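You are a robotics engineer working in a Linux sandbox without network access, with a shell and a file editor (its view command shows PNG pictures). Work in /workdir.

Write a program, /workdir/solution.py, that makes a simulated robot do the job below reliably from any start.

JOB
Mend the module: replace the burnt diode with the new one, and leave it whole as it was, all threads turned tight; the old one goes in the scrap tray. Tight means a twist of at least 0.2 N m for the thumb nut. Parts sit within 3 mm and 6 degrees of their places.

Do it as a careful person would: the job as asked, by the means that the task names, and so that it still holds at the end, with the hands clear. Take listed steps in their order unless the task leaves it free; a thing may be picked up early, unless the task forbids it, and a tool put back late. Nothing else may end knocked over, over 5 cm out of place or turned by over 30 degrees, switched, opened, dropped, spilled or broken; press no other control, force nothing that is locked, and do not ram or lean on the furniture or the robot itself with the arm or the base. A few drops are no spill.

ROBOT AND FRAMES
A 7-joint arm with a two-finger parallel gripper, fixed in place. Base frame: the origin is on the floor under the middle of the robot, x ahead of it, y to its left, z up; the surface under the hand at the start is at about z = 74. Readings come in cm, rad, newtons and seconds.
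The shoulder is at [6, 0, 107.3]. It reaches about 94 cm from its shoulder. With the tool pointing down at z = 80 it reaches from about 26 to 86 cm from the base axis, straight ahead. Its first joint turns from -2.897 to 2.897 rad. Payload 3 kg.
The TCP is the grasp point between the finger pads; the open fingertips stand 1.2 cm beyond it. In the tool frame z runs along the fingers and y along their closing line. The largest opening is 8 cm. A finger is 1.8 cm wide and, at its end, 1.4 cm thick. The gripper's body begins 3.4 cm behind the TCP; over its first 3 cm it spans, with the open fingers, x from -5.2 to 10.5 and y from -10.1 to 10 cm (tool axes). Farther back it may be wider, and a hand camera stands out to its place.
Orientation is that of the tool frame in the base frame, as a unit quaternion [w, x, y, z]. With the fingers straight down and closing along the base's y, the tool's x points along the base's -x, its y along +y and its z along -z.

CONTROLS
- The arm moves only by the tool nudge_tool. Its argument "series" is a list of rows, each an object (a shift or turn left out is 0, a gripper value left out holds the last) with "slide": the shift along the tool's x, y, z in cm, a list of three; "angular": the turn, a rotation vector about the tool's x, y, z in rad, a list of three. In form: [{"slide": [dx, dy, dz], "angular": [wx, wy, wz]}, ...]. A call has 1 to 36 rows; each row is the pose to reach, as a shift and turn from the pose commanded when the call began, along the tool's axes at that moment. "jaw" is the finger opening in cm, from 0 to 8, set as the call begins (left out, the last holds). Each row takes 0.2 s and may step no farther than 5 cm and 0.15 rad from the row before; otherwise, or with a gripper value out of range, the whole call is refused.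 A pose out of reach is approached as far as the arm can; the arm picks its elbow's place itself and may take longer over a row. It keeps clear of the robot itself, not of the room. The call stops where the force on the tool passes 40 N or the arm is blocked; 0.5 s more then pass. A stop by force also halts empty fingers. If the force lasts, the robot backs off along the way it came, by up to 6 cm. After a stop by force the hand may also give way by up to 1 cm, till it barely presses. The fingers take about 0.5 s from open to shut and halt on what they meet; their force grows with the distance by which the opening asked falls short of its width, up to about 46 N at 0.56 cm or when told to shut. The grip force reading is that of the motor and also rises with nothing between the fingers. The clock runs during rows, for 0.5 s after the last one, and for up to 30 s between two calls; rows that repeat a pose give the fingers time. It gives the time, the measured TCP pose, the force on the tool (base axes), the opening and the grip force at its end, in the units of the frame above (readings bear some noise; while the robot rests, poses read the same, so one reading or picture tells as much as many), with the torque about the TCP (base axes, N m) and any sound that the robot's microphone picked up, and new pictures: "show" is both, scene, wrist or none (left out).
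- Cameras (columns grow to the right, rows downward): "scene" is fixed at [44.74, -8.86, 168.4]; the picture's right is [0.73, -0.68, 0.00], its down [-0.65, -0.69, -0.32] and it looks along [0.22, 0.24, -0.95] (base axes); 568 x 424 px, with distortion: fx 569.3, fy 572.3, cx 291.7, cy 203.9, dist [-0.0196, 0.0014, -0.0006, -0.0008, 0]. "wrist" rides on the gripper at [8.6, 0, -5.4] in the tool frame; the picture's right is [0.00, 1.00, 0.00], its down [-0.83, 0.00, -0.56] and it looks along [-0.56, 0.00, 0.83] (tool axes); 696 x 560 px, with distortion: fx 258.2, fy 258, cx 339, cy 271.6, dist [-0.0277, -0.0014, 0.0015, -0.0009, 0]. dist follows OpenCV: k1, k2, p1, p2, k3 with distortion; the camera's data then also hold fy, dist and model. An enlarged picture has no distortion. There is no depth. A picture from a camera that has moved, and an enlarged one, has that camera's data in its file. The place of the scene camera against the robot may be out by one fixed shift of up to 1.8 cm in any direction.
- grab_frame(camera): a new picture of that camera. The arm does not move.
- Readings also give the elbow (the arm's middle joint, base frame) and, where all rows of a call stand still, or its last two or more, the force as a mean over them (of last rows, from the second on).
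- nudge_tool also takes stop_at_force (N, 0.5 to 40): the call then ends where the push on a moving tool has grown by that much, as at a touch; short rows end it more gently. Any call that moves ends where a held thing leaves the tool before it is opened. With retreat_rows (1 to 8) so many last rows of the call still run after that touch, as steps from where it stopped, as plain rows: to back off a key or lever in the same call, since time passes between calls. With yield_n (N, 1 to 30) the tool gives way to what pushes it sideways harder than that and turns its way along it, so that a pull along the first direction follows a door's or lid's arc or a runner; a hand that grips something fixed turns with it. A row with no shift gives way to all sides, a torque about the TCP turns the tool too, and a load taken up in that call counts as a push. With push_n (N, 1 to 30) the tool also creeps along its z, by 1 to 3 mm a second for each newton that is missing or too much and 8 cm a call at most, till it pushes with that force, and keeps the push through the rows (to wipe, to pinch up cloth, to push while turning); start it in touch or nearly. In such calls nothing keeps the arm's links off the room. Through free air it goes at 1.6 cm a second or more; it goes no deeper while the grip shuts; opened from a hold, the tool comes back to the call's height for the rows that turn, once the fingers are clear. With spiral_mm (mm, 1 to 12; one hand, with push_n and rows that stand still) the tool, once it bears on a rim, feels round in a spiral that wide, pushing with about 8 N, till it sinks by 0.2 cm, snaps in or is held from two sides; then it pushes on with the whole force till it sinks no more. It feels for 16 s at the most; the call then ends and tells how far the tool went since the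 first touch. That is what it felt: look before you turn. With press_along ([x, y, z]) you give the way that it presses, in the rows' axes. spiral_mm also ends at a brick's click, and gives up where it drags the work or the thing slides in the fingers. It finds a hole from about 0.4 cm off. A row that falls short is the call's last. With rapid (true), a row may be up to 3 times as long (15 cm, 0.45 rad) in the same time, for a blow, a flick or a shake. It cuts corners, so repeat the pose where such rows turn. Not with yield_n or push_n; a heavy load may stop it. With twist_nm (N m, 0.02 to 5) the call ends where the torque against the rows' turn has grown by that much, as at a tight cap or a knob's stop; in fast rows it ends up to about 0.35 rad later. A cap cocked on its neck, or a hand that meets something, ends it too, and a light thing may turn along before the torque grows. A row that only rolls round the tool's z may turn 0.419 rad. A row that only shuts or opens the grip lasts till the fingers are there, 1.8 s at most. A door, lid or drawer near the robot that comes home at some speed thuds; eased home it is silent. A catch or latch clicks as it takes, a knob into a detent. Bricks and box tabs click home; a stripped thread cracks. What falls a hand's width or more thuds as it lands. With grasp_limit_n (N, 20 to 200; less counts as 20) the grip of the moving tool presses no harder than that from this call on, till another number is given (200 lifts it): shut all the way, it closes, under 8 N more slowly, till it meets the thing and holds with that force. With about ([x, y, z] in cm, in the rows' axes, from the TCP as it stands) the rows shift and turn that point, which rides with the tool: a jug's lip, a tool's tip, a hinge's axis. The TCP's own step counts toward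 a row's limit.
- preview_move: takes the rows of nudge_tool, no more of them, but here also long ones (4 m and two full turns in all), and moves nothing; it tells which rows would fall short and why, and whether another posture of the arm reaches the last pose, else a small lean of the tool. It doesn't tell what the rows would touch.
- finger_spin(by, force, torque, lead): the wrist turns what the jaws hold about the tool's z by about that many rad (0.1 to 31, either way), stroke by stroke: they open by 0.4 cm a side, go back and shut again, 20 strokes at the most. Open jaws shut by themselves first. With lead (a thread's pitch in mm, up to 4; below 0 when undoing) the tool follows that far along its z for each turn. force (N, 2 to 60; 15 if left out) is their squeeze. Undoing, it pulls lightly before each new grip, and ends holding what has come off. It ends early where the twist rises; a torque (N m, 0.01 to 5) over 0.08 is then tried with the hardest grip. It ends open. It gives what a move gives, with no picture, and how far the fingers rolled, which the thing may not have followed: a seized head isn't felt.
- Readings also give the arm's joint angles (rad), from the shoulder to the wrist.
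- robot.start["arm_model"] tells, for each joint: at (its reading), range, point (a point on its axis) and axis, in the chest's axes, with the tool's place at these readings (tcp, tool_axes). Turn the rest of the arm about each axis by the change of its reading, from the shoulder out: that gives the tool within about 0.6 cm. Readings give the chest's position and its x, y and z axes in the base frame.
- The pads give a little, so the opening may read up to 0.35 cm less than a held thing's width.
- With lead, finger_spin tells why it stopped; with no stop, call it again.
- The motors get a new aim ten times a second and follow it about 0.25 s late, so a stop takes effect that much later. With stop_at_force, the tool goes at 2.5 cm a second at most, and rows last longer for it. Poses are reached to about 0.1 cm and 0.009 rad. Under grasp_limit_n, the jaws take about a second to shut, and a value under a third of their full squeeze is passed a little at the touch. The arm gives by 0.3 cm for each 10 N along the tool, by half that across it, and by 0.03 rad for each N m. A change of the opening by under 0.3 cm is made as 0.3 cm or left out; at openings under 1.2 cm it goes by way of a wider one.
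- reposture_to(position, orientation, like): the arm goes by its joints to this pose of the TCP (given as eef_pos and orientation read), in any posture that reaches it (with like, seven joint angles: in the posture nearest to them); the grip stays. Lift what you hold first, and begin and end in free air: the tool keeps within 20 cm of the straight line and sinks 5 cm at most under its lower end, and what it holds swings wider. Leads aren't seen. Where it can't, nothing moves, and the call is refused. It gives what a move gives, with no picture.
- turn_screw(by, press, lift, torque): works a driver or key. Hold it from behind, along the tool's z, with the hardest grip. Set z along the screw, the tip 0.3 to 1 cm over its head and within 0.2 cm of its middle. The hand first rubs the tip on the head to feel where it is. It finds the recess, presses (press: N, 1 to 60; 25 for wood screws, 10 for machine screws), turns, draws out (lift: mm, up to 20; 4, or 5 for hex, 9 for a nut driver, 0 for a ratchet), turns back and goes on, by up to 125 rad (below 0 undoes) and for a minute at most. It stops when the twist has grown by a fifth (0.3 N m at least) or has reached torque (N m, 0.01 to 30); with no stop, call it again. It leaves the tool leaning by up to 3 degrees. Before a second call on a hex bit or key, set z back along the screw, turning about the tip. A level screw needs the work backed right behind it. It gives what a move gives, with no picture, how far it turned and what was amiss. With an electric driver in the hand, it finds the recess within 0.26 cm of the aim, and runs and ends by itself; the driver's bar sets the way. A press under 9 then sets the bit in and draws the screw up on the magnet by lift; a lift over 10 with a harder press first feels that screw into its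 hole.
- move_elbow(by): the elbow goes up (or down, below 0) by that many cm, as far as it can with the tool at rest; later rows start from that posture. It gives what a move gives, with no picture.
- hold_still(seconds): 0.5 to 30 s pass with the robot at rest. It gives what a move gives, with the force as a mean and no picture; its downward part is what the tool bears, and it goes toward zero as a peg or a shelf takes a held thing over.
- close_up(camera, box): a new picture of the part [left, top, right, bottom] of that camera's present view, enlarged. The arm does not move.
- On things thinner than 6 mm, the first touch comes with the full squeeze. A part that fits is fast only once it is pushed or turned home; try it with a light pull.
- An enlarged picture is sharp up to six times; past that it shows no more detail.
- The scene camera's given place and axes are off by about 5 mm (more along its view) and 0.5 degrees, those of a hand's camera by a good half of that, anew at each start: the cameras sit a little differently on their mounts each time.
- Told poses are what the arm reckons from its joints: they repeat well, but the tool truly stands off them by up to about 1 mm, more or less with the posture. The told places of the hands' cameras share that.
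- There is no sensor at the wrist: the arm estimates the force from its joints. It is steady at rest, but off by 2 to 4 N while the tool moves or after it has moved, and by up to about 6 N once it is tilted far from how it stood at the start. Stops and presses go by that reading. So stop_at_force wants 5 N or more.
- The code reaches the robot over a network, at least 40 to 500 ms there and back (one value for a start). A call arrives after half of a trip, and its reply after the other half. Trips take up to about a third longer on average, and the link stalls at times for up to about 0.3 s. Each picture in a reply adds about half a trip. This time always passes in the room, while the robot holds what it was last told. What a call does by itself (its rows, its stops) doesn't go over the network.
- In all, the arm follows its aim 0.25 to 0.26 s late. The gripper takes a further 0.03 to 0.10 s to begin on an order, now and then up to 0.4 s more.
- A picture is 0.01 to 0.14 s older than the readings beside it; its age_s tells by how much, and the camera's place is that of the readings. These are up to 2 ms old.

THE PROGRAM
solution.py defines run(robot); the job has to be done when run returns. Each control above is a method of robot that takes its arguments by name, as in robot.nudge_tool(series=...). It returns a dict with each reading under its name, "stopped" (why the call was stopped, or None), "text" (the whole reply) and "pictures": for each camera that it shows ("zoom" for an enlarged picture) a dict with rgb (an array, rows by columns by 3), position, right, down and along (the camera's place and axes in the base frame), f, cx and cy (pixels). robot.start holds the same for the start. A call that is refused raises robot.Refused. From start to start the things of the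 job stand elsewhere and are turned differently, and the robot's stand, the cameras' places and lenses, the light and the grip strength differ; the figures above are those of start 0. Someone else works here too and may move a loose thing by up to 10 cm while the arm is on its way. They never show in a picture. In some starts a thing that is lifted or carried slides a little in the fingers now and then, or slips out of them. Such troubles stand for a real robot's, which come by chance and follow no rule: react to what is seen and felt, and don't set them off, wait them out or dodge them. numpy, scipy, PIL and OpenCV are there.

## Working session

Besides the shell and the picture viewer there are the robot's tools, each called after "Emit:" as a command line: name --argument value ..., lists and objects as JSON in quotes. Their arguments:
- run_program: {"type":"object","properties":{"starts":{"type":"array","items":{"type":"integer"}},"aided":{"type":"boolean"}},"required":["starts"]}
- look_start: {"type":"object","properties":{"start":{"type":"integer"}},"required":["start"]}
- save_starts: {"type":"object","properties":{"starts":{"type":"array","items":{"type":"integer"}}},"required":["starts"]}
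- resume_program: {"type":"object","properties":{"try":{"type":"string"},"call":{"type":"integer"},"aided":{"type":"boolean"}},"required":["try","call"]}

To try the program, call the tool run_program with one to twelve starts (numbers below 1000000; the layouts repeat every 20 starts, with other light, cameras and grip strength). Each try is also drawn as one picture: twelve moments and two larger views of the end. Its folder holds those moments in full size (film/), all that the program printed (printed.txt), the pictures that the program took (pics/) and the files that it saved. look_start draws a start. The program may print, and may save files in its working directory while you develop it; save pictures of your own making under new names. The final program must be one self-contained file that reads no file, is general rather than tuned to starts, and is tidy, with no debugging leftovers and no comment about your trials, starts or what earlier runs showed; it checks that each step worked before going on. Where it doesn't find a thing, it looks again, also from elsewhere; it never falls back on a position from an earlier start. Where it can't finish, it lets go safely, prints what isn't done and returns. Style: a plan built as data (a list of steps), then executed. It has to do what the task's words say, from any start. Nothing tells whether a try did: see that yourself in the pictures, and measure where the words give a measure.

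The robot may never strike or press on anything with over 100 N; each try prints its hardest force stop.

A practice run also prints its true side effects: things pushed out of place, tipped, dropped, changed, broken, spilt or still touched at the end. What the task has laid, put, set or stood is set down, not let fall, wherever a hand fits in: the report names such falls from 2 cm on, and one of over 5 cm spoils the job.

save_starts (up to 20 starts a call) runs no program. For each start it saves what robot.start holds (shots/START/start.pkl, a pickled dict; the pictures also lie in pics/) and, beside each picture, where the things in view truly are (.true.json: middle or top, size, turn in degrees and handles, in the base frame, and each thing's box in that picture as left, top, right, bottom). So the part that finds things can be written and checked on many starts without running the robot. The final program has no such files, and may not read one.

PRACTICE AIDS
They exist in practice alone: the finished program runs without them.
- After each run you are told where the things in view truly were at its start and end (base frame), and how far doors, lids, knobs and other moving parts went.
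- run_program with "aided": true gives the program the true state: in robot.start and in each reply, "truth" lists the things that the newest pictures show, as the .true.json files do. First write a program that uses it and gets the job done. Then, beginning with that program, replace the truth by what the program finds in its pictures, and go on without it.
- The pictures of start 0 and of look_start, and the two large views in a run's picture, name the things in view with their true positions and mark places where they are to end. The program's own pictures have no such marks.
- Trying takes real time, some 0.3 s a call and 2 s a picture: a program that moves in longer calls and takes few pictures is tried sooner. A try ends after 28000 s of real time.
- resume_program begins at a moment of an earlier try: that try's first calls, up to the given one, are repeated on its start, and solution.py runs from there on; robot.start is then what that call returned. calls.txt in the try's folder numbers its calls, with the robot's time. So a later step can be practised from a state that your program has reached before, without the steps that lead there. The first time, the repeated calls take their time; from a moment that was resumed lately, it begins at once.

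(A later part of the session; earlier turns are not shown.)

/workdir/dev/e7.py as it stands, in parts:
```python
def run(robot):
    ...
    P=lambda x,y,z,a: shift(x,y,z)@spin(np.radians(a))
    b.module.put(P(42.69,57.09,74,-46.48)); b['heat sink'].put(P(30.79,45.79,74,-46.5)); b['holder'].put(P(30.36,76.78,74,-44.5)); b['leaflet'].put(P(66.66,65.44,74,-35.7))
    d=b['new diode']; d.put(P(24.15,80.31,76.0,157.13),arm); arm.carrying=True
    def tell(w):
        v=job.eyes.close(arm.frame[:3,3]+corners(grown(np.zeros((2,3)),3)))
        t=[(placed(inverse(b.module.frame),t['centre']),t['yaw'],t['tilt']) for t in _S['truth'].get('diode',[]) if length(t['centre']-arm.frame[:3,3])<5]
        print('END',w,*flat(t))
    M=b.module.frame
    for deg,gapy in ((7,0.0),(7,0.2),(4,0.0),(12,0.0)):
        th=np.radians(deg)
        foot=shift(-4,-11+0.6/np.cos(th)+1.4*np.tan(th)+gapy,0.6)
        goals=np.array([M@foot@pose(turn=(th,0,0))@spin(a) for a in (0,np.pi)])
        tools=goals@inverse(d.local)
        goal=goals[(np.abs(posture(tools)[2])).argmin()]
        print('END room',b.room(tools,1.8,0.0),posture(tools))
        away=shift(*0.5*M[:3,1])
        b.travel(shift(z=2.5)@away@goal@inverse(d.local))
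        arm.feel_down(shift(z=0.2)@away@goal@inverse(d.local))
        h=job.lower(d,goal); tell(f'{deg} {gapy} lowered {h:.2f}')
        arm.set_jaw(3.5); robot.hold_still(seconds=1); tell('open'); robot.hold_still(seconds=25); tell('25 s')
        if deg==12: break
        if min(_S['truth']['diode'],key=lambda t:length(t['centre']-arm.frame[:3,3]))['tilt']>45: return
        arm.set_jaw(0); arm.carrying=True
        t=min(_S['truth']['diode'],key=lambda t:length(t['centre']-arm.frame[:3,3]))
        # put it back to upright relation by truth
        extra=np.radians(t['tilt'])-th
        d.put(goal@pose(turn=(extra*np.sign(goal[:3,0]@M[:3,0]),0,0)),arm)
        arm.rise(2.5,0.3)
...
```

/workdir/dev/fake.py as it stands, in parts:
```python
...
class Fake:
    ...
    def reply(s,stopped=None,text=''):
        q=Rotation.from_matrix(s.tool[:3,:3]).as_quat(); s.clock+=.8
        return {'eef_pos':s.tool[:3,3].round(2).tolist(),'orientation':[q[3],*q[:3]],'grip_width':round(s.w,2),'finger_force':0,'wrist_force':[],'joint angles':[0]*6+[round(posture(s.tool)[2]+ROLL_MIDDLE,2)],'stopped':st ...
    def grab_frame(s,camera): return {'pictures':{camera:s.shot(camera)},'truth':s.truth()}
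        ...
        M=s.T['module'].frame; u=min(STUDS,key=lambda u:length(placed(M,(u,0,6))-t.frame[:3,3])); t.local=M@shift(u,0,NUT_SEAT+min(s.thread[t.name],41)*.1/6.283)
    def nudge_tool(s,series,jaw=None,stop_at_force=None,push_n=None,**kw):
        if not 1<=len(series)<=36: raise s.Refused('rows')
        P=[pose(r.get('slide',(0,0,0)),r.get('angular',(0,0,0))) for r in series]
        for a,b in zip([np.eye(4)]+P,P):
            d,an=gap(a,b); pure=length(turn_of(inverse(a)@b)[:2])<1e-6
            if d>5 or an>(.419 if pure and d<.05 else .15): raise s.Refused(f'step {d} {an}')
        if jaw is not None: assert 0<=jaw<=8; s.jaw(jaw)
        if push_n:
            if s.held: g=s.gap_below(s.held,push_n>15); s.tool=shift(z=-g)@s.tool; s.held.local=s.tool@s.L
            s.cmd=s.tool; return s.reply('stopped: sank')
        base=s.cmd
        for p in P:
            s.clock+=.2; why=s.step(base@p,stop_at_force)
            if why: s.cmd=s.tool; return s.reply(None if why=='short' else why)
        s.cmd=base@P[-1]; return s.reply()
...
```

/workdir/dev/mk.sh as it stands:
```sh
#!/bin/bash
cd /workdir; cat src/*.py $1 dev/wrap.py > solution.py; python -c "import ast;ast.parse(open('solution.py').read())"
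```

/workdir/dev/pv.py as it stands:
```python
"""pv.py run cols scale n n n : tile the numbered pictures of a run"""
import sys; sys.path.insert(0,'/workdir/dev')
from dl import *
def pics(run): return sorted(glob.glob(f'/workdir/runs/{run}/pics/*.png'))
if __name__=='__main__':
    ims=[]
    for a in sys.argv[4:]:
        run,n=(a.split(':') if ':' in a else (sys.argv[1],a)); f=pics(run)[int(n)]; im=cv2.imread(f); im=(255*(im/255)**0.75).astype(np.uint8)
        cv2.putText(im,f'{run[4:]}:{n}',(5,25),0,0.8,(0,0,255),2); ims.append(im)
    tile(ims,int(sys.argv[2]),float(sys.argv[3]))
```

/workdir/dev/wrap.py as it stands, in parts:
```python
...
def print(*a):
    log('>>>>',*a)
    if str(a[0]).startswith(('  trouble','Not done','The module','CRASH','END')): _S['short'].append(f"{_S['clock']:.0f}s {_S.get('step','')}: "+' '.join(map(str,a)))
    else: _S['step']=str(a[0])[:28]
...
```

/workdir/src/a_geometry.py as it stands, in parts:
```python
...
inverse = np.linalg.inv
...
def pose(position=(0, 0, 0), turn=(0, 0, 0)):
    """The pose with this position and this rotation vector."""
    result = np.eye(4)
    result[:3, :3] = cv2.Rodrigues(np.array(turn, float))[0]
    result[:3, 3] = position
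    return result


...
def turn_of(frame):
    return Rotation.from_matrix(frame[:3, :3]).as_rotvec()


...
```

Emit:
resume_program --try "009_start6" --call 197 --aided true

```text
start 6: the program ran to its end; ended at 467 s after 14 calls; force stops 0; side effects: none; picture: runs/013_start6/film.png
truly, at the start (base frame, cm): upturned module middle [43.0, 57.3, 77.1], turned -47.0 degrees; diode box lid middle [43.0, 57.3, 77.8], turned -47.0 degrees; diode middle [24.2, 80.4, 75.3], turned 157.0 degrees; thumb nut middle [39.5, 61.0, 80.1], turned -47.0 degrees; thumb nut middle [46.4, 53.7, 80.1], turned -47.0 degrees; scrap tray top [64.3, 40.0, 74.4], turned -45.0 degrees
truly, at the end (base frame, cm): upturned module middle [42.6, 57.0, 77.1], turned -46.0 degrees; heat sink middle [30.9, 45.9, 74.6], turned -47.0 degrees; diode box lid middle [51.7, 32.7, 75.6], turned -137.0 degrees; diode middle [34.0, 54.4, 75.2], turned -46.0 degrees; diode middle [44.4, 55.1, 76.5], turned -46.0 degrees; thumb nut middle [31.2, 60.5, 75.3], turned -42.0 degrees; thumb nut middle [47.7, 47.4, 75.3], turned 18.0 degrees; burnt diode middle [63.1, 40.2, 75.0], turned -106.0 degrees; scrap tray top [64.4, 40.1, 74.4], turned -45.0 degrees; diode holder middle [30.4, 76.8, 74.8], turned -45.0 degrees; scrap tray middle [64.4, 40.1, 75.4], turned -45.0 degrees; leaflet middle [72.2, 73.2, 87.3], turned -35.0 degrees
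422s : END room [-0.58 -0.58] (array([53.81, 45.43]), array([0.9 , 0.13]), array([ 1.11, -1.89]))
438s : END 7 0.0 lowered 0.08 [ -3.97 -10.56   2.  ] -46.0 6
441s : END open [-4.03 -8.15  1.2 ] -46.0 90
467s : END 25 s [-4.03 -8.15  1.2 ] -46.0 90
467s : END cpu 1s
```

```bash
cd /workdir && grep -v ">>>>" runs/013_start6/log.txt | sed 's/  */ /g' | cut -c1-170 | tail -11; python dev/pv.py 013_start6 3 0.7 -3 -2 -1
```

```text
[ 427.4 #2] nudge_ _send<follow<travel 24 {} [30.93 58.74 79.54] F [1.2, 0.7, -1.9] w 1.7 44.1 q7 -0.134
[ 429.7 #3] nudge_ _send<follow<travel 8 {} [32.74 53.26 79.8 ] F [1.4, 2.7, -1.2] w 1.7 44.0 q7 0.438
[ 432.8 #4] nudge_ _send<follow<feel_down 12 {'stop_at_force': 6.0} [32.75 53.2 77.51] F [1.4, 0.3, -0.6] w 1.7 44.1 q7 0.443
[ 434.1 #5] nudge_ _send<follow<settle 3 {} [32.52 52.94 77.62] F [4.5, 2.3, -0.4] w 1.7 44.3 q7 0.449
[ 435.3 #6] nudge_ _send<follow<settle 2 {} [32.42 52.91 77.51] F [4.7, 3.0, 1.3] w 1.7 44.0 q7 0.45
[ 436.4 #7] nudge_ _send<follow<settle 2 {} [32.44 52.89 77.33] F [4.2, 3.2, 1.5] w 1.7 43.6 q7 0.449
[ 437.9 #8] nudge_ _send<follow<feel_down 7 {'stop_at_force': 6.0} [32.41 52.85 77.26] F [3.5, 2.9, -0.8] w 1.7 44.2 q7 0.449 stopped in row 4: the force on the tool chan
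[ 439.3 #10] nudge_ _send<set_jaw<run 2 {'jaw': 3.5} [32.25 52.83 77.21] F [1.7, 0.4, -0.9] w 3.52 0.1 q7 0.45
[ 441.1 #11] hold_s run<_run_code<_run_module_as_main 0 {'seconds': 1} [32.26 52.84 77.21] F [1.7, 0.4, -0.8] w 3.52 0.2 q7 0.45
[ 467.0 #13] hold_s run<_run_code<_run_module_as_main 0 {'seconds': 25} [32.26 52.84 77.21] F [1.7, 0.4, -0.9] w 3.52 0.1 q7 0.45
[ 467.0 #14] mounting [-0.06 0.18 0.06 -0.15 0.17 -0.17] {'wrist': array([175. , 180. , 181.5]), 'scene': array([185., 190., 192.])}
```

View /workdir/dev/t.png

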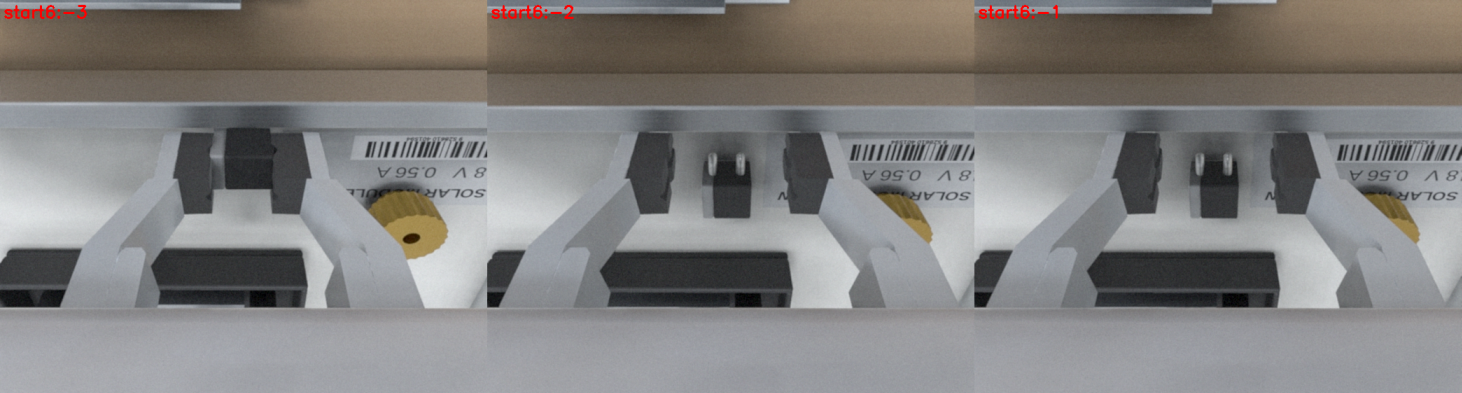

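```bash
cd /workdir && sed -i 's/((7,0.0),(7,0.2),(4,0.0),(12,0.0))/((8,0.3),(8,0.4),(5,0.3),(8,0.2),(12,0.25))/; s/hold_still(seconds=25)/hold_still(seconds=15)/' dev/e7.py && dev/mk.sh dev/e7.py
```

```text
(no output)
```

Emit:
resume_program --try "009_start6" --call 197 --aided true

```text
start 6: the program ran to its end; ended at 614 s after 80 calls; force stops 0; side effects: none; picture: runs/014_start6/film.png
truly, at the start (base frame, cm): upturned module middle [43.0, 57.3, 77.1], turned -47.0 degrees; diode box lid middle [43.0, 57.3, 77.8], turned -47.0 degrees; diode middle [24.2, 80.4, 75.3], turned 157.0 degrees; thumb nut middle [39.5, 61.0, 80.1], turned -47.0 degrees; thumb nut middle [46.4, 53.7, 80.1], turned -47.0 degrees; scrap tray top [64.3, 40.0, 74.4], turned -45.0 degrees
truly, at the end (base frame, cm): upturned module middle [42.8, 57.2, 77.1], turned -47.0 degrees; heat sink middle [30.9, 45.9, 74.6], turned -47.0 degrees; diode box lid middle [51.7, 32.7, 75.6], turned -137.0 degrees; diode middle [40.9, 59.1, 76.5], turned -47.0 degrees; diode middle [34.0, 54.3, 75.2], turned -56.0 degrees; diode middle [44.6, 55.2, 76.5], turned -47.0 degrees; thumb nut middle [31.4, 60.7, 75.3], turned -42.0 degrees; thumb nut middle [47.9, 47.5, 75.3], turned 18.0 degrees; burnt diode middle [63.1, 40.2, 75.0], turned -106.0 degrees; scrap tray top [64.4, 40.1, 74.4], turned -45.0 degrees; diode holder middle [30.4, 76.8, 74.8], turned -45.0 degrees; scrap tray middle [64.4, 40.1, 75.4], turned -45.0 degrees; leaflet middle [72.2, 73.2, 87.3], turned -35.0 degrees
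422s : END room [-0.08 -0.08] (array([53.74, 45.52]), array([0.88, 0.11]), array([ 1.11, -1.88]))
438s : END 8 0.3 lowered 0.06 [ -4.05 -10.21   1.9 ] -46.0 7
441s : END open [ -4.05 -10.21   1.9 ] -47.0 9
457s : END 25 s [ -4.05 -10.21   1.9 ] -47.0 9
462s : END room [-0.08 -0.08] (array([54.25, 45.37]), array([0.91, 0.08]), array([ 1.12, -1.87]))
472s : END 8 0.4 lowered -0.02 [ -4.12 -10.14   1.9 ] -47.0 8
475s : END open [ -4.19 -10.21   1.9 ] -47.0 17
491s : END 25 s [ -4.19 -10.21   1.9 ] -47.0 17
496s : END room [-0.05 -0.41] (array([58.1 , 44.52]), array([ 1.18, -0.02]), array([ 1.1 , -1.82]))
506s : END 5 0.3 lowered -0.07 [ -4.05 -10.06   1.9 ] -45.0 5
509s : END open [ -4.05 -10.21   1.9 ] -47.0 14
525s : END 25 s [ -4.05 -10.21   1.9 ] -47.0 14
530s : END room [-0.08 -0.74] (array([60.6 , 43.27]), array([ 1.33, -0.3 ]), array([ 1.1 , -1.61]))
540s : END 8 0.2 lowered -0.00 [ -3.98 -10.13   1.9 ] -47.0 8
543s : END open [ -4.05 -10.21   1.9 ] -47.0 15
559s : END 25 s [ -4.05 -10.21   1.9 ] -47.0 15
564s : END room [-0.12 -0.99] (array([61.84, 43.24]), array([ 1.41, -0.49]), array([ 1.1 , -1.26]))
574s : END 12 0.25 lowered -0.00 [-3.99 -9.99  1.9 ] -48.0 12
577s : END open [-3.99 -9.85  1.7 ] -47.0 39
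593s : END 25 s [-3.99 -9.85  1.7 ] -47.0 39
608s : END around [-3.99 -9.85  1.7 ] -47.0 39
614s : CRASH Traceback (most recent call last):
  File "solution.py", line 1831, in run
    try: _run(_Rec(robot))
         ~~~~^^^^^^^^^^^^^
  File "solution.py", line 1757, in run
    d.put(up); job.reach_for(d,up@hold); tell('around'); job.grip(d,hold); tell(f'gripped {arm.opening}')
                                                         ~~~~~~~~^^^^^^^^
  File "solution.py", line 1409, in grip
    raise Trouble(f"the fingers missed the {thing.name}")
<run_path>.Trouble: the fingers missed the new diode

614s : END cpu 1s
```

```bash
cd /workdir && python - <<'E'
import sys,collections,re; sys.path.insert(0,'dev')
from dl import *
def fr(r):
    w,x,y,z=r['orientation']; return pose(r['eef_pos'],Rotation.from_quat((x,y,z,w)).as_rotvec())
c=collections.Counter()
for f in glob.glob('runs/009_*/calls.pkl'):
    for n,k,r in pickle.load(open(f,'rb')):
        if r.get('stopped'): c[re.sub(r'\d+','N',r['stopped'])]+=1
        for l in r['text'].split('\n'):
            if not re.match(r'(clock|eef_pos|orient|wrist_|grip_w|finger_f|joint|elbow|chest|stopped)',l): c['L '+re.sub(r'-?[\d.]+','N',l)[:150]]+=1
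for k,v in c.most_common(40): print(v,k)
C=pickle.load(open('runs/009_start1/calls.pkl','rb'))
cmd=fr(C[0][2])
for i,(n,k,r) in enumerate(C[:48]):
    if n=='nudge_tool':
        l=k['series'][-1]; prev=cmd; cmd=cmd@pose(l['slide'],l['angular'])
        print(i,len(k['series']),'moved',(cmd-prev)[:3,3].round(2),'err',(fr(r)-cmd)[:3,3].round(2),np.degrees(turn_of(fr(r)@inverse(cmd))).round(2),r['stopped'])
E
```

```text
799 L N times; it has an f, cx and cy of its own
757 L mean force: [N, N, N]
209 stopped in row N: the force on the tool changed by as much as was asked; the commanded pose now lies on the row's line, as far along as the tool got
195 L taken
38 L fingers rolled: N
38 L strokes: N
24 it has come off its thread and is still held
13 the twist at the wrist rose to the torque asked for
12 L heard: pop
8 L the tool went since the first touch: [N, N, N]
7 stopped in row N: it sank and bears again, or is held from two sides; the commanded pose is now the measured one
7 L heard: snap
1 L out of reach, approached as far as the arm can: row N (row N: the arm would meet the robot's body; short by N cm and N rad)
1 it turns too hard, or the strokes slip, at about N.N N m
1 stopped in row N: the held thing left the tool; the commanded pose is now the measured one
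3 16 moved [33.23 19.64 -2.56] err [ 0.06 -0.08 -0.06] [ 0.15 -0.06 -0.11] None
5 12 moved [ 0.33  0.01 -2.  ] err [ 0.06 -0.06  0.  ] [ 0.23 -0.04 -0.2 ] None
8 14 moved [0. 0. 0.] err [ 0.03  0.04 -0.02] [0.1  0.06 0.  ] None
11 14 moved [-0.  0.  0.] err [ 0.04  0.   -0.03] [-0.2   0.16  0.  ] None
14 14 moved [0. 0. 0.] err [ 0.01 -0.01  0.02] [ 0.06 -0.1  -0.09] None
17 17 moved [ 0.  0. -8.] err [ 0.03  0.03 -0.05] [0.08 0.21 0.04] None
19 15 moved [-32.49   4.09   6.  ] err [-0.01  0.02  0.05] [-0.1  -0.06 -0.21] None
25 9 moved [ 0.25 -0.16 -7.2 ] err [0.06 0.01 0.  ] [-0.1  -0.06 -0.19] None
27 14 moved [0. 0. 0.] err [ 0.05 -0.03  0.04] [-0.07 -0.22  0.04] None
29 14 moved [32.36 -4.05  1.2 ] err [ 0.01  0.01 -0.06] [ 0.11 -0.04  0.19] None
31 23 moved [-3.66  3.45 -1.05] err [ 0.04  0.01 -0.04] [ 0.15  0.21 -0.05] None
32 15 moved [-0.  0. -4.] err [ 0.04 -0.03 -0.01] [0.15 0.21 0.06] None
33 2 moved [0. 0. 0.] err [ 0.03 -0.03  0.  ] [0.15 0.21 0.06] None
34 13 moved [0.   0.   0.07] err [ 0.06 -0.01  0.01] [ 0.16 -0.03  0.21] None
35 13 moved [0. 0. 0.] err [ 0.08 -0.01  0.05] [-0.1   0.13 -0.62] None
36 2 moved [0. 0. 0.] err [ 0.07 -0.03  0.02] [-0.23  0.03 -0.17] None
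37 2 moved [-0.07  0.03 -0.02] err [0.01 0.05 0.02] [ 0.    0.   -0.22] None
38 2 moved [ 0.06 -0.08 -0.01] err [0.04 0.01 0.  ] [ 0.24  0.08 -0.27] None
39 13 moved [-0.    0.    0.07] err [ 0.   -0.03  0.02] [-0.03 -0.16  0.4 ] None
40 13 moved [0. 0. 0.] err [ 0.07  0.03 -0.01] [ 0.02  0.11 -0.73] None
41 2 moved [ 0. -0.  0.] err [ 0.07  0.03 -0.02] [-0.11  0.02 -0.16] None
42 2 moved [-0.07  0.02  0.05] err [-0.02  0.03  0.03] [-0.23  0.03 -0.1 ] None
43 2 moved [ 0.09  0.   -0.05] err [ 0.05  0.01 -0.03] [-0.34  0.05 -0.04] None
44 13 moved [-0.   -0.    0.07] err [-0.02 -0.09 -0.01] [-0.13  0.1   0.36] None
45 13 moved [0. 0. 0.] err [0.07 0.   0.03] [ 0.    0.   -0.49] None
46 2 moved [-0.07  0.02  0.06] err [ 0.11  0.   -0.04] [-0.11  0.02  0.02] None
47 13 moved [-0.   -0.    0.07] err [ 0.03 -0.04 -0.05] [-0.09  0.08  0.42] None
```

```bash
cd /workdir && wc -l src/*.py dev/*.py dev/*.sh && cat src/a_geometry.py src/b_shapes.py
```

```text
    99 src/a_geometry.py
   248 src/b_shapes.py
   318 src/c_vision.py
   181 src/d_arm.py
   214 src/e_bench.py
   311 src/f_eyes.py
   346 src/g_job.py
    16 dev/c1.py
    45 dev/dl.py
    19 dev/e1.py
    52 dev/e2.py
    50 dev/e3.py
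    48 dev/e4.py
    16 dev/e5.py
    26 dev/e6.py
    47 dev/e7.py
   201 dev/fake.py
     7 dev/l1.py
    16 dev/mont.py
    10 dev/pv.py
    11 dev/tile.py
     9 dev/tr.py
    15 dev/v1.py
    36 dev/v2.py
    22 dev/v3.py
    15 dev/v4.py
    74 dev/wrap.py
    55 dev/xlib.py
     2 dev/mk.sh
     3 dev/show.sh
  2512 total
"""Mend a solar module: swap the burnt diode in its box for a new one and close the box again.

Lengths are in cm, angles in rad. A pose is a 4 x 4 matrix. The module's frame has its origin on
the table under the middle of the box, x along the box and y towards the cable glands.
"""
import itertools
from dataclasses import dataclass

import cv2
import numpy as np
from scipy import ndimage
from scipy.spatial.transform import Rotation

# ---------------------------------------------------------------------------------------------
# Poses
# ---------------------------------------------------------------------------------------------

UP = np.array([0.0, 0.0, 1.0])
inverse = np.linalg.inv
length = np.linalg.norm


def pose(position=(0, 0, 0), turn=(0, 0, 0)):
    """The pose with this position and this rotation vector."""
    result = np.eye(4)
    result[:3, :3] = cv2.Rodrigues(np.array(turn, float))[0]
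    result[:3, 3] = position
    return result


def shift(x=0.0, y=0.0, z=0.0):
    return pose((x, y, z))


def spin(angle):
    return pose(turn=(0, 0, angle))


def spin_about(point, angle):
    """A turn about the upright line through a point."""
    return shift(*point) @ spin(angle) @ shift(*-point)


def nudged(frame, change):
    """The frame shifted and turned along its own axes by six numbers."""
    return frame @ pose(change[:3], change[3:6])


def placed(frame, points):
    return np.asarray(points) @ frame[:3, :3].T + frame[:3, 3]


def turn_of(frame):
    return Rotation.from_matrix(frame[:3, :3]).as_rotvec()


def yaw_of(frame):
    return np.arctan2(frame[1, 0], frame[0, 0])


def gap(first, second):
    """Distance and angle between two poses."""
    between = inverse(first) @ second
    return length(between[:3, 3]), length(turn_of(between))


def wrapped(angle):
    return (angle + np.pi) % (2 * np.pi) - np.pi


def spaced(low, high, step):
    """Middles of the equal cells, each about one step long, that fill a stretch."""
    count = max(1, round((high - low) / step))
    return low + (np.arange(count) + 0.5) * (high - low) / count


def lattice(*axes):
    return np.stack(np.meshgrid(*axes, indexing="ij"), -1).reshape(-1, len(axes))


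def block(size_x, size_y, bottom, top, x=0.0, y=0.0):
    """A box as its low and high corner."""
    return np.array([[x - size_x / 2, y - size_y / 2, bottom], [x + size_x / 2, y + size_y / 2, top]])


def grown(box, margin):
    return box + np.array([[-margin], [margin]])


def corners(box):
    return lattice(*box.T)


def surface(box, step):
    """Points on all faces of a box, edges included."""
    points = lattice(*[np.linspace(low, high, int(np.ceil((high - low) / step)) + 1) for low, high in box.T])
    return points[np.isclose(points[:, None], box).any((1, 2))]


# ---------------------------------------------------------------------------------------------
# Shapes: edges to fit, coloured patches to search for, boxes that hide and obstruct
# ---------------------------------------------------------------------------------------------


def line(start, end, step, normal=UP, other_normal=None):
    """Edge samples: point, direction, and the normals of the two faces that meet there."""
    start, end = np.array(start, float), np.array(end, float)
    span = length(end - start)
    along = (end - start) / span
    other_normal = normal if other_normal is None else other_normal
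    return [(start + along * s, along, normal, other_normal) for s in spaced(0, span, step)]


def outline(points, z, step, normal=UP):
    following = [*points[1:], points[0]]
    return [edge for a, b in zip(points, following) for edge in line((*a, z), (*b, z), step, normal)]


def rim(box, step):
    """The outline of a box's top face."""
    (x0, y0, _), (x1, y1, top) = box
    return outline([(x0, y0), (x1, y0), (x1, y1), (x0, y1)], top, step)


def ring(radius, z, count, x=0.0, y=0.0, facing=1.0, walled=False):
    """A level circle on a face that looks up or down, or at the end of a round wall."""
    edges = []
    for angle in spaced(0, 2 * np.pi, 2 * np.pi / count):
        out = np.array([np.cos(angle), np.sin(angle), 0.0])
        edges.append(((x, y, z) + radius * out, np.cross(UP, out), facing * UP, out if walled else facing * UP))
    return edges


def post(radius, bottom, top, step, x=0.0, y=0.0):
    """Lines up a round wall. Their opposed normals mark them as seen only in outline."""
    edges = []
    for angle in spaced(0, 2 * np.pi, np.pi / 10):
        out = np.array([np.cos(angle), np.sin(angle), 0.0])
        edges += line((x, y, bottom) + radius * out, (x, y, top) + radius * out, step, out, -out)
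    return edges


def box_edges(box, step):
    edges, axes = [], np.eye(3)
    for run in range(3):
        a, b = (run + 1) % 3, (run + 2) % 3
        for side_a, side_b in itertools.product((0, 1), repeat=2):
            ends = box.copy()
            ends[:, a], ends[:, b] = box[side_a, a], box[side_b, b]
            edges += line(*ends, step, axes[a] * (2 * side_a - 1), axes[b] * (2 * side_b - 1))
    return edges


def face(box, axis, side, step):
    """Points that cover one face of a box."""
    return lattice(*[[box[side, k]] if k == axis else spaced(*box[:, k], step) for k in range(3)])


def skin(box, step, colour, without=()):
    """Patches on a box's faces: colour, points, normal and the area of each point."""
    patches = []
    for axis, side in itertools.product(range(3), (0, 1)):
        if (axis, side) not in without:
            points = face(box, axis, side, step)
            area = np.prod(np.delete(box[1] - box[0], axis))
            patches.append((colour, points, np.eye(3)[axis] * (2 * side - 1), area / len(points)))
    return patches


def sheet(box, step, colour, hole=None, weight=1.0):
    """A patch on a box's top face, less the part within a hole."""
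    points = face(box, 2, 1, step)
    if hole is not None:
        points = points[((points < hole[0]) | (points > hole[1]))[:, :2].any(1)]
    return [(colour, points, UP, weight * step * step)]


def flat(lists):
    return list(itertools.chain.from_iterable(lists))


class Shape:
    def __init__(self, edges=(), patches=(), boxes=()):
        table = np.array(edges, float).reshape(-1, 4, 3)
        self.points, self.directions, self.normals = table[:, 0], table[:, 1], table[:, 2:]
        self.rounded = length(self.normals.sum(1), axis=1) < 1e-6
        self.patches = list(patches)
        self.boxes = list(boxes)


def joined(parts):
    """One shape from (shape, pose) pairs that are square to each other."""
    edges = [np.concatenate([placed(frame, shape.points)[:, None], shape.directions[:, None] @ frame[:3, :3].T,
                             shape.normals @ frame[:3, :3].T], 1) for shape, frame in parts]
    boxes = [np.sort(placed(frame, box), 0) for shape, frame in parts for box in shape.boxes]
    return Shape(np.vstack(edges), boxes=boxes)


# ---------------------------------------------------------------------------------------------
# The things of the job. Each has its origin in the middle of its foot.
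# ---------------------------------------------------------------------------------------------

TABLE = 74.0
FRAME = block(34, 24, 0, 2.0)
BACK_SHEET = block(32, 22, 0, 0.6)
BOX_BASE = block(13.58, 5.58, 0.6, 2.17)
SOCKET_STRIP = block(8.22, 2.0, 0.6, 2.0)
STUDS = (-5.0, 5.0)
STUD_TOP = 6.3
SOCKETS = (-2.7, 0.0, 2.7)
DIODE_SEAT, LID_SEAT, SINK_SEAT, NUT_SEAT = 1.1, 2.2, 3.8, 5.4
NUT_FREE = 6.0
BOX_SPACE = block(15, 7, 0.6, 7.0)
THREAD_PITCH = 0.1
TRAY_FLOOR = 0.4


@dataclass
class Kind:
    """What things of one kind have in common."""
    shape: Shape
    colour: str                                 # by which it is spotted
    area: tuple                                 # least and most of that colour in view, cm^2
    bounds: np.ndarray
    solids: list = None                         # boxes that the hand keeps out of, if not the bounds
    middle: float = 0.0                         # height of the point that is gripped
    grips: tuple = ()                           # closing lines, as (angle from its x axis, width)
    leans: float = np.pi                        # how far from its z axis the fingers may point
    rests: tuple = ((0, 0, 0),)                 # turns in which it may lie, upright first
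    slants: tuple = ()                          # turns from which it settles upright when let go
    twins: tuple = (0.0,)                       # turns about its z axis that change nothing

    @property
    def opening(self):
        """The opening at which the fingers pass over it."""
        return max(width for _, width in self.grips) + 1.3

    def resting(self, turn):
        """Its pose when it lies so turned, centred on the origin of a level surface."""
        turned = pose(turn=turn)
        points = placed(turned, corners(self.bounds))
        return shift(*-placed(turned, (0, 0, self.middle))[:2], -points[:, 2].min()) @ turned


def walls(outer, inner):
    """The four boxes between two outlines."""
    (wide, deep, top), (in_x, in_y, _) = outer[1], inner[1]
    return flat((block(wide - in_x, 2 * deep, 0, top, x=side * (wide + in_x) / 2),
                 block(2 * wide, deep - in_y, 0, top, y=side * (deep + in_y) / 2)) for side in (-1, 1))


def module_kind():
    edges = (rim(FRAME, 1.0) + box_edges(BOX_BASE, 0.3) + rim(SOCKET_STRIP, 0.4)
             + flat(ring(0.2, STUD_TOP, 20, x) + post(0.29, 5.5, 6.15, 0.07, x) for x in STUDS))
    patches = (sheet(block(32, 22, 0, 1.0), 2.0, "pale", hole=block(20, 13, 0, 1))
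               + sheet(block(12, 4, 0, 2.2), 1.0, "dark", hole=block(4, 5, 0, 1), weight=5)
               + sheet(block(40, 30, 0, 0), 1.5, "table", hole=block(36, 26, 0, 1)))
    solids = [BACK_SHEET, BOX_BASE, *walls(FRAME, BACK_SHEET), block(7, 1.6, 0.6, 2.1, y=3.6),
              *(block(1.5, 1.5, 0.6, STUD_TOP, x) for x in STUDS)]
    return Kind(Shape(edges, patches), "dark", (12, 220), FRAME, solids)


def lid_kind():
    body = block(13.58, 5.58, 0, 3.2)
    edges = (box_edges(body, 0.25) + outline([(-2.0, -1.64), (2.0, -1.64), (0, 1.78)], 3.2, 0.15)
             + flat(ring(0.38, 3.2, 16, x) for x in STUDS))
    sign = np.array([(x, y, 3.2) for x, y in ((-1.4, -1.35), (1.4, -1.35), (-0.9, -0.8), (0.9, -0.8), (-0.15, 1.1))])
    patches = (skin(body, 1.0, "dark", without=[(2, 1)]) + sheet(body, 0.8, "dark", hole=block(4.2, 3.8, 0, 1))
               + [("gold", sign, UP, 3.0), ("dark", sign[:4] * (1, -1, 1), UP, 3.0)])
    return Kind(Shape(edges, patches, [body]), "dark", (35, 160), body,
                middle=2.0, grips=((np.pi / 2, 5.6),), leans=0.35)


def sink_kind():
    plate, comb = block(12, 3, 0, 0.3), block(8, 3, 0.3, 1.2)
    fins = [block(8, 0.2, 0.3, 1.2, y=0.56 * k) for k in np.arange(6) - 2.5]
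    edges = (box_edges(plate, 0.15) + flat(ring(0.38, 0.3, 24, x) for x in STUDS)
             + flat(rim(fin, 0.5) for fin in fins)
             + flat(line((x, y, 0.3), (x, y, 1.2), 0.3, (np.sign(x), 0, 0))
                    for fin in fins for x, y in lattice(*fin.T[:2])))
    patches = sheet(plate, 0.6, "metal", hole=comb) + skin(comb, 0.6, "metal")
    return Kind(Shape(edges, patches, [plate, *fins]), "metal", (14, 70), block(12, 3, 0, 1.2),
                middle=0.6, grips=((np.pi / 2, 3.0),), leans=0.35, twins=(0.0, np.pi))


def nut_kind():
    edges = post(1.32, 0.1, 1.4, 0.25)
    for z, facing in ((1.5, 1), (0.0, -1)):
        edges += ring(1.32, z, 60, facing=facing, walled=True) + ring(0.32, z, 24, facing=facing)
    patches = []
    for z, facing in ((1.5, 1), (0.0, -1)):
        points = lattice(spaced(-1.3, 1.3, 0.3), spaced(-1.3, 1.3, 0.3), [z])
        patches.append(("gold", points[np.abs(length(points[:, :2], axis=1) - 0.85) < 0.42], facing * UP, 0.09))
    for point, _, _, out in ring(1.28, 0, 12, walled=True):
        patches.append(("gold", point + np.outer(spaced(0, 1.5, 0.4), UP), out, 0.25))
    turns = tuple(np.arange(12) * np.pi / 6)
    return Kind(Shape(edges, patches, [block(1.86, 1.86, 0, 1.5)]), "gold", (1.5, 10), block(2.64, 2.64, 0, 1.5),
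                middle=0.75, grips=tuple((turn, 2.62) for turn in turns[:6]),
                rests=((0, 0, 0), (np.pi / 2, 0, 0)), slants=((0.45, 0, 0), (-0.45, 0, 0)), twins=turns)


def diode_kind(colour):
    """The stripe is at the +x end."""
    body, rest, stripe = block(1.78, 1.18, 0.91, 2.69), block(1.4, 1.2, 0.9, 2.7, -0.2), block(0.4, 1.2, 0.9, 2.7, 0.7)
    border = [edge for edge in box_edges(stripe, 0.12) if abs(edge[0][0] - 0.5) < 1e-6]
    sides = [(point, along, *[other if abs(normal[0]) else normal] * 2) for point, along, normal, other in border]
    edges = box_edges(body, 0.1) + sides + flat(post(0.15, 0.15, 0.85, 0.14, x) for x in (-0.45, 0.45))
    patches = skin(rest, 0.3, colour, without=[(0, 1)]) + skin(stripe, 0.2, "stripe", without=[(0, 0)])
    quarter = np.pi / 2
    return Kind(Shape(edges, patches, [body]), colour, (0.8, 7), block(1.8, 1.2, 0, 2.7),
                middle=1.8, grips=((quarter, 1.2), (0.0, 1.8)),
                rests=((0, 0, 0), (quarter, 0, 0), (-quarter, 0, 0), (0, quarter, 0), (0, -quarter, 0), (np.pi, 0, 0)))


def tray_kind():
    outer, floor = block(11, 9, 0, 2.8), block(10, 8, 0, TRAY_FLOOR)
    patches = skin(outer, 0.7, "gold") + flat(sheet(block(15, 13, 0, z), 0.7, "not gold", outer, 0.3) for z in (0, 2.8))
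    return Kind(Shape(patches=patches), "gold", (40, 200), outer, [floor, *walls(outer, floor)])


def holder_kind():
    body = block(6, 5, 0, 1.6)
    return Kind(Shape(patches=skin(body, 0.5, "blue")), "blue", (12, 70), body)


def leaflet_kind():
    """A card that leans back from its foot line, the x axis."""
    slope = np.array([0.0, 0.5, 1.0])
    normal = np.array([0.0, -0.89, 0.45])

    def on_card(xs, heights):
        return np.array([(x, 0, 0) + slope * height for x in xs for height in heights])

    across, up = np.linspace(-20, 20, 21), np.linspace(1, 12, 6)
    patches = [("pale", on_card(across, (0.5, 1.5)), normal, 1.0),
               ("table", lattice(across, (-1.0, -2.0), [0.0]), UP, 1.0),
               ("pale", on_card((-20.4, -19.5, 19.5, 20.4), up), normal, 1.0),
               ("table", on_card((-22.8, -21.8, 21.8, 22.8), up[:3]), normal, 2.0)]
    steps = [block(45, 21 - y, 0, min(2 * (y + 3), 27), y=(21 + y) / 2) for y in np.arange(-1.5, 12, 1.5)]
    return Kind(Shape(patches=patches), "pale", (0, 0), block(42, 19.3, 0, 26.5, y=9.65), steps)


MODULE, LID, SINK, NUT = module_kind(), lid_kind(), sink_kind(), nut_kind()
DIODE, BURNT_DIODE = diode_kind("dark"), diode_kind("scorched")
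TRAY, HOLDER, LEAFLET = tray_kind(), holder_kind(), leaflet_kind()
```

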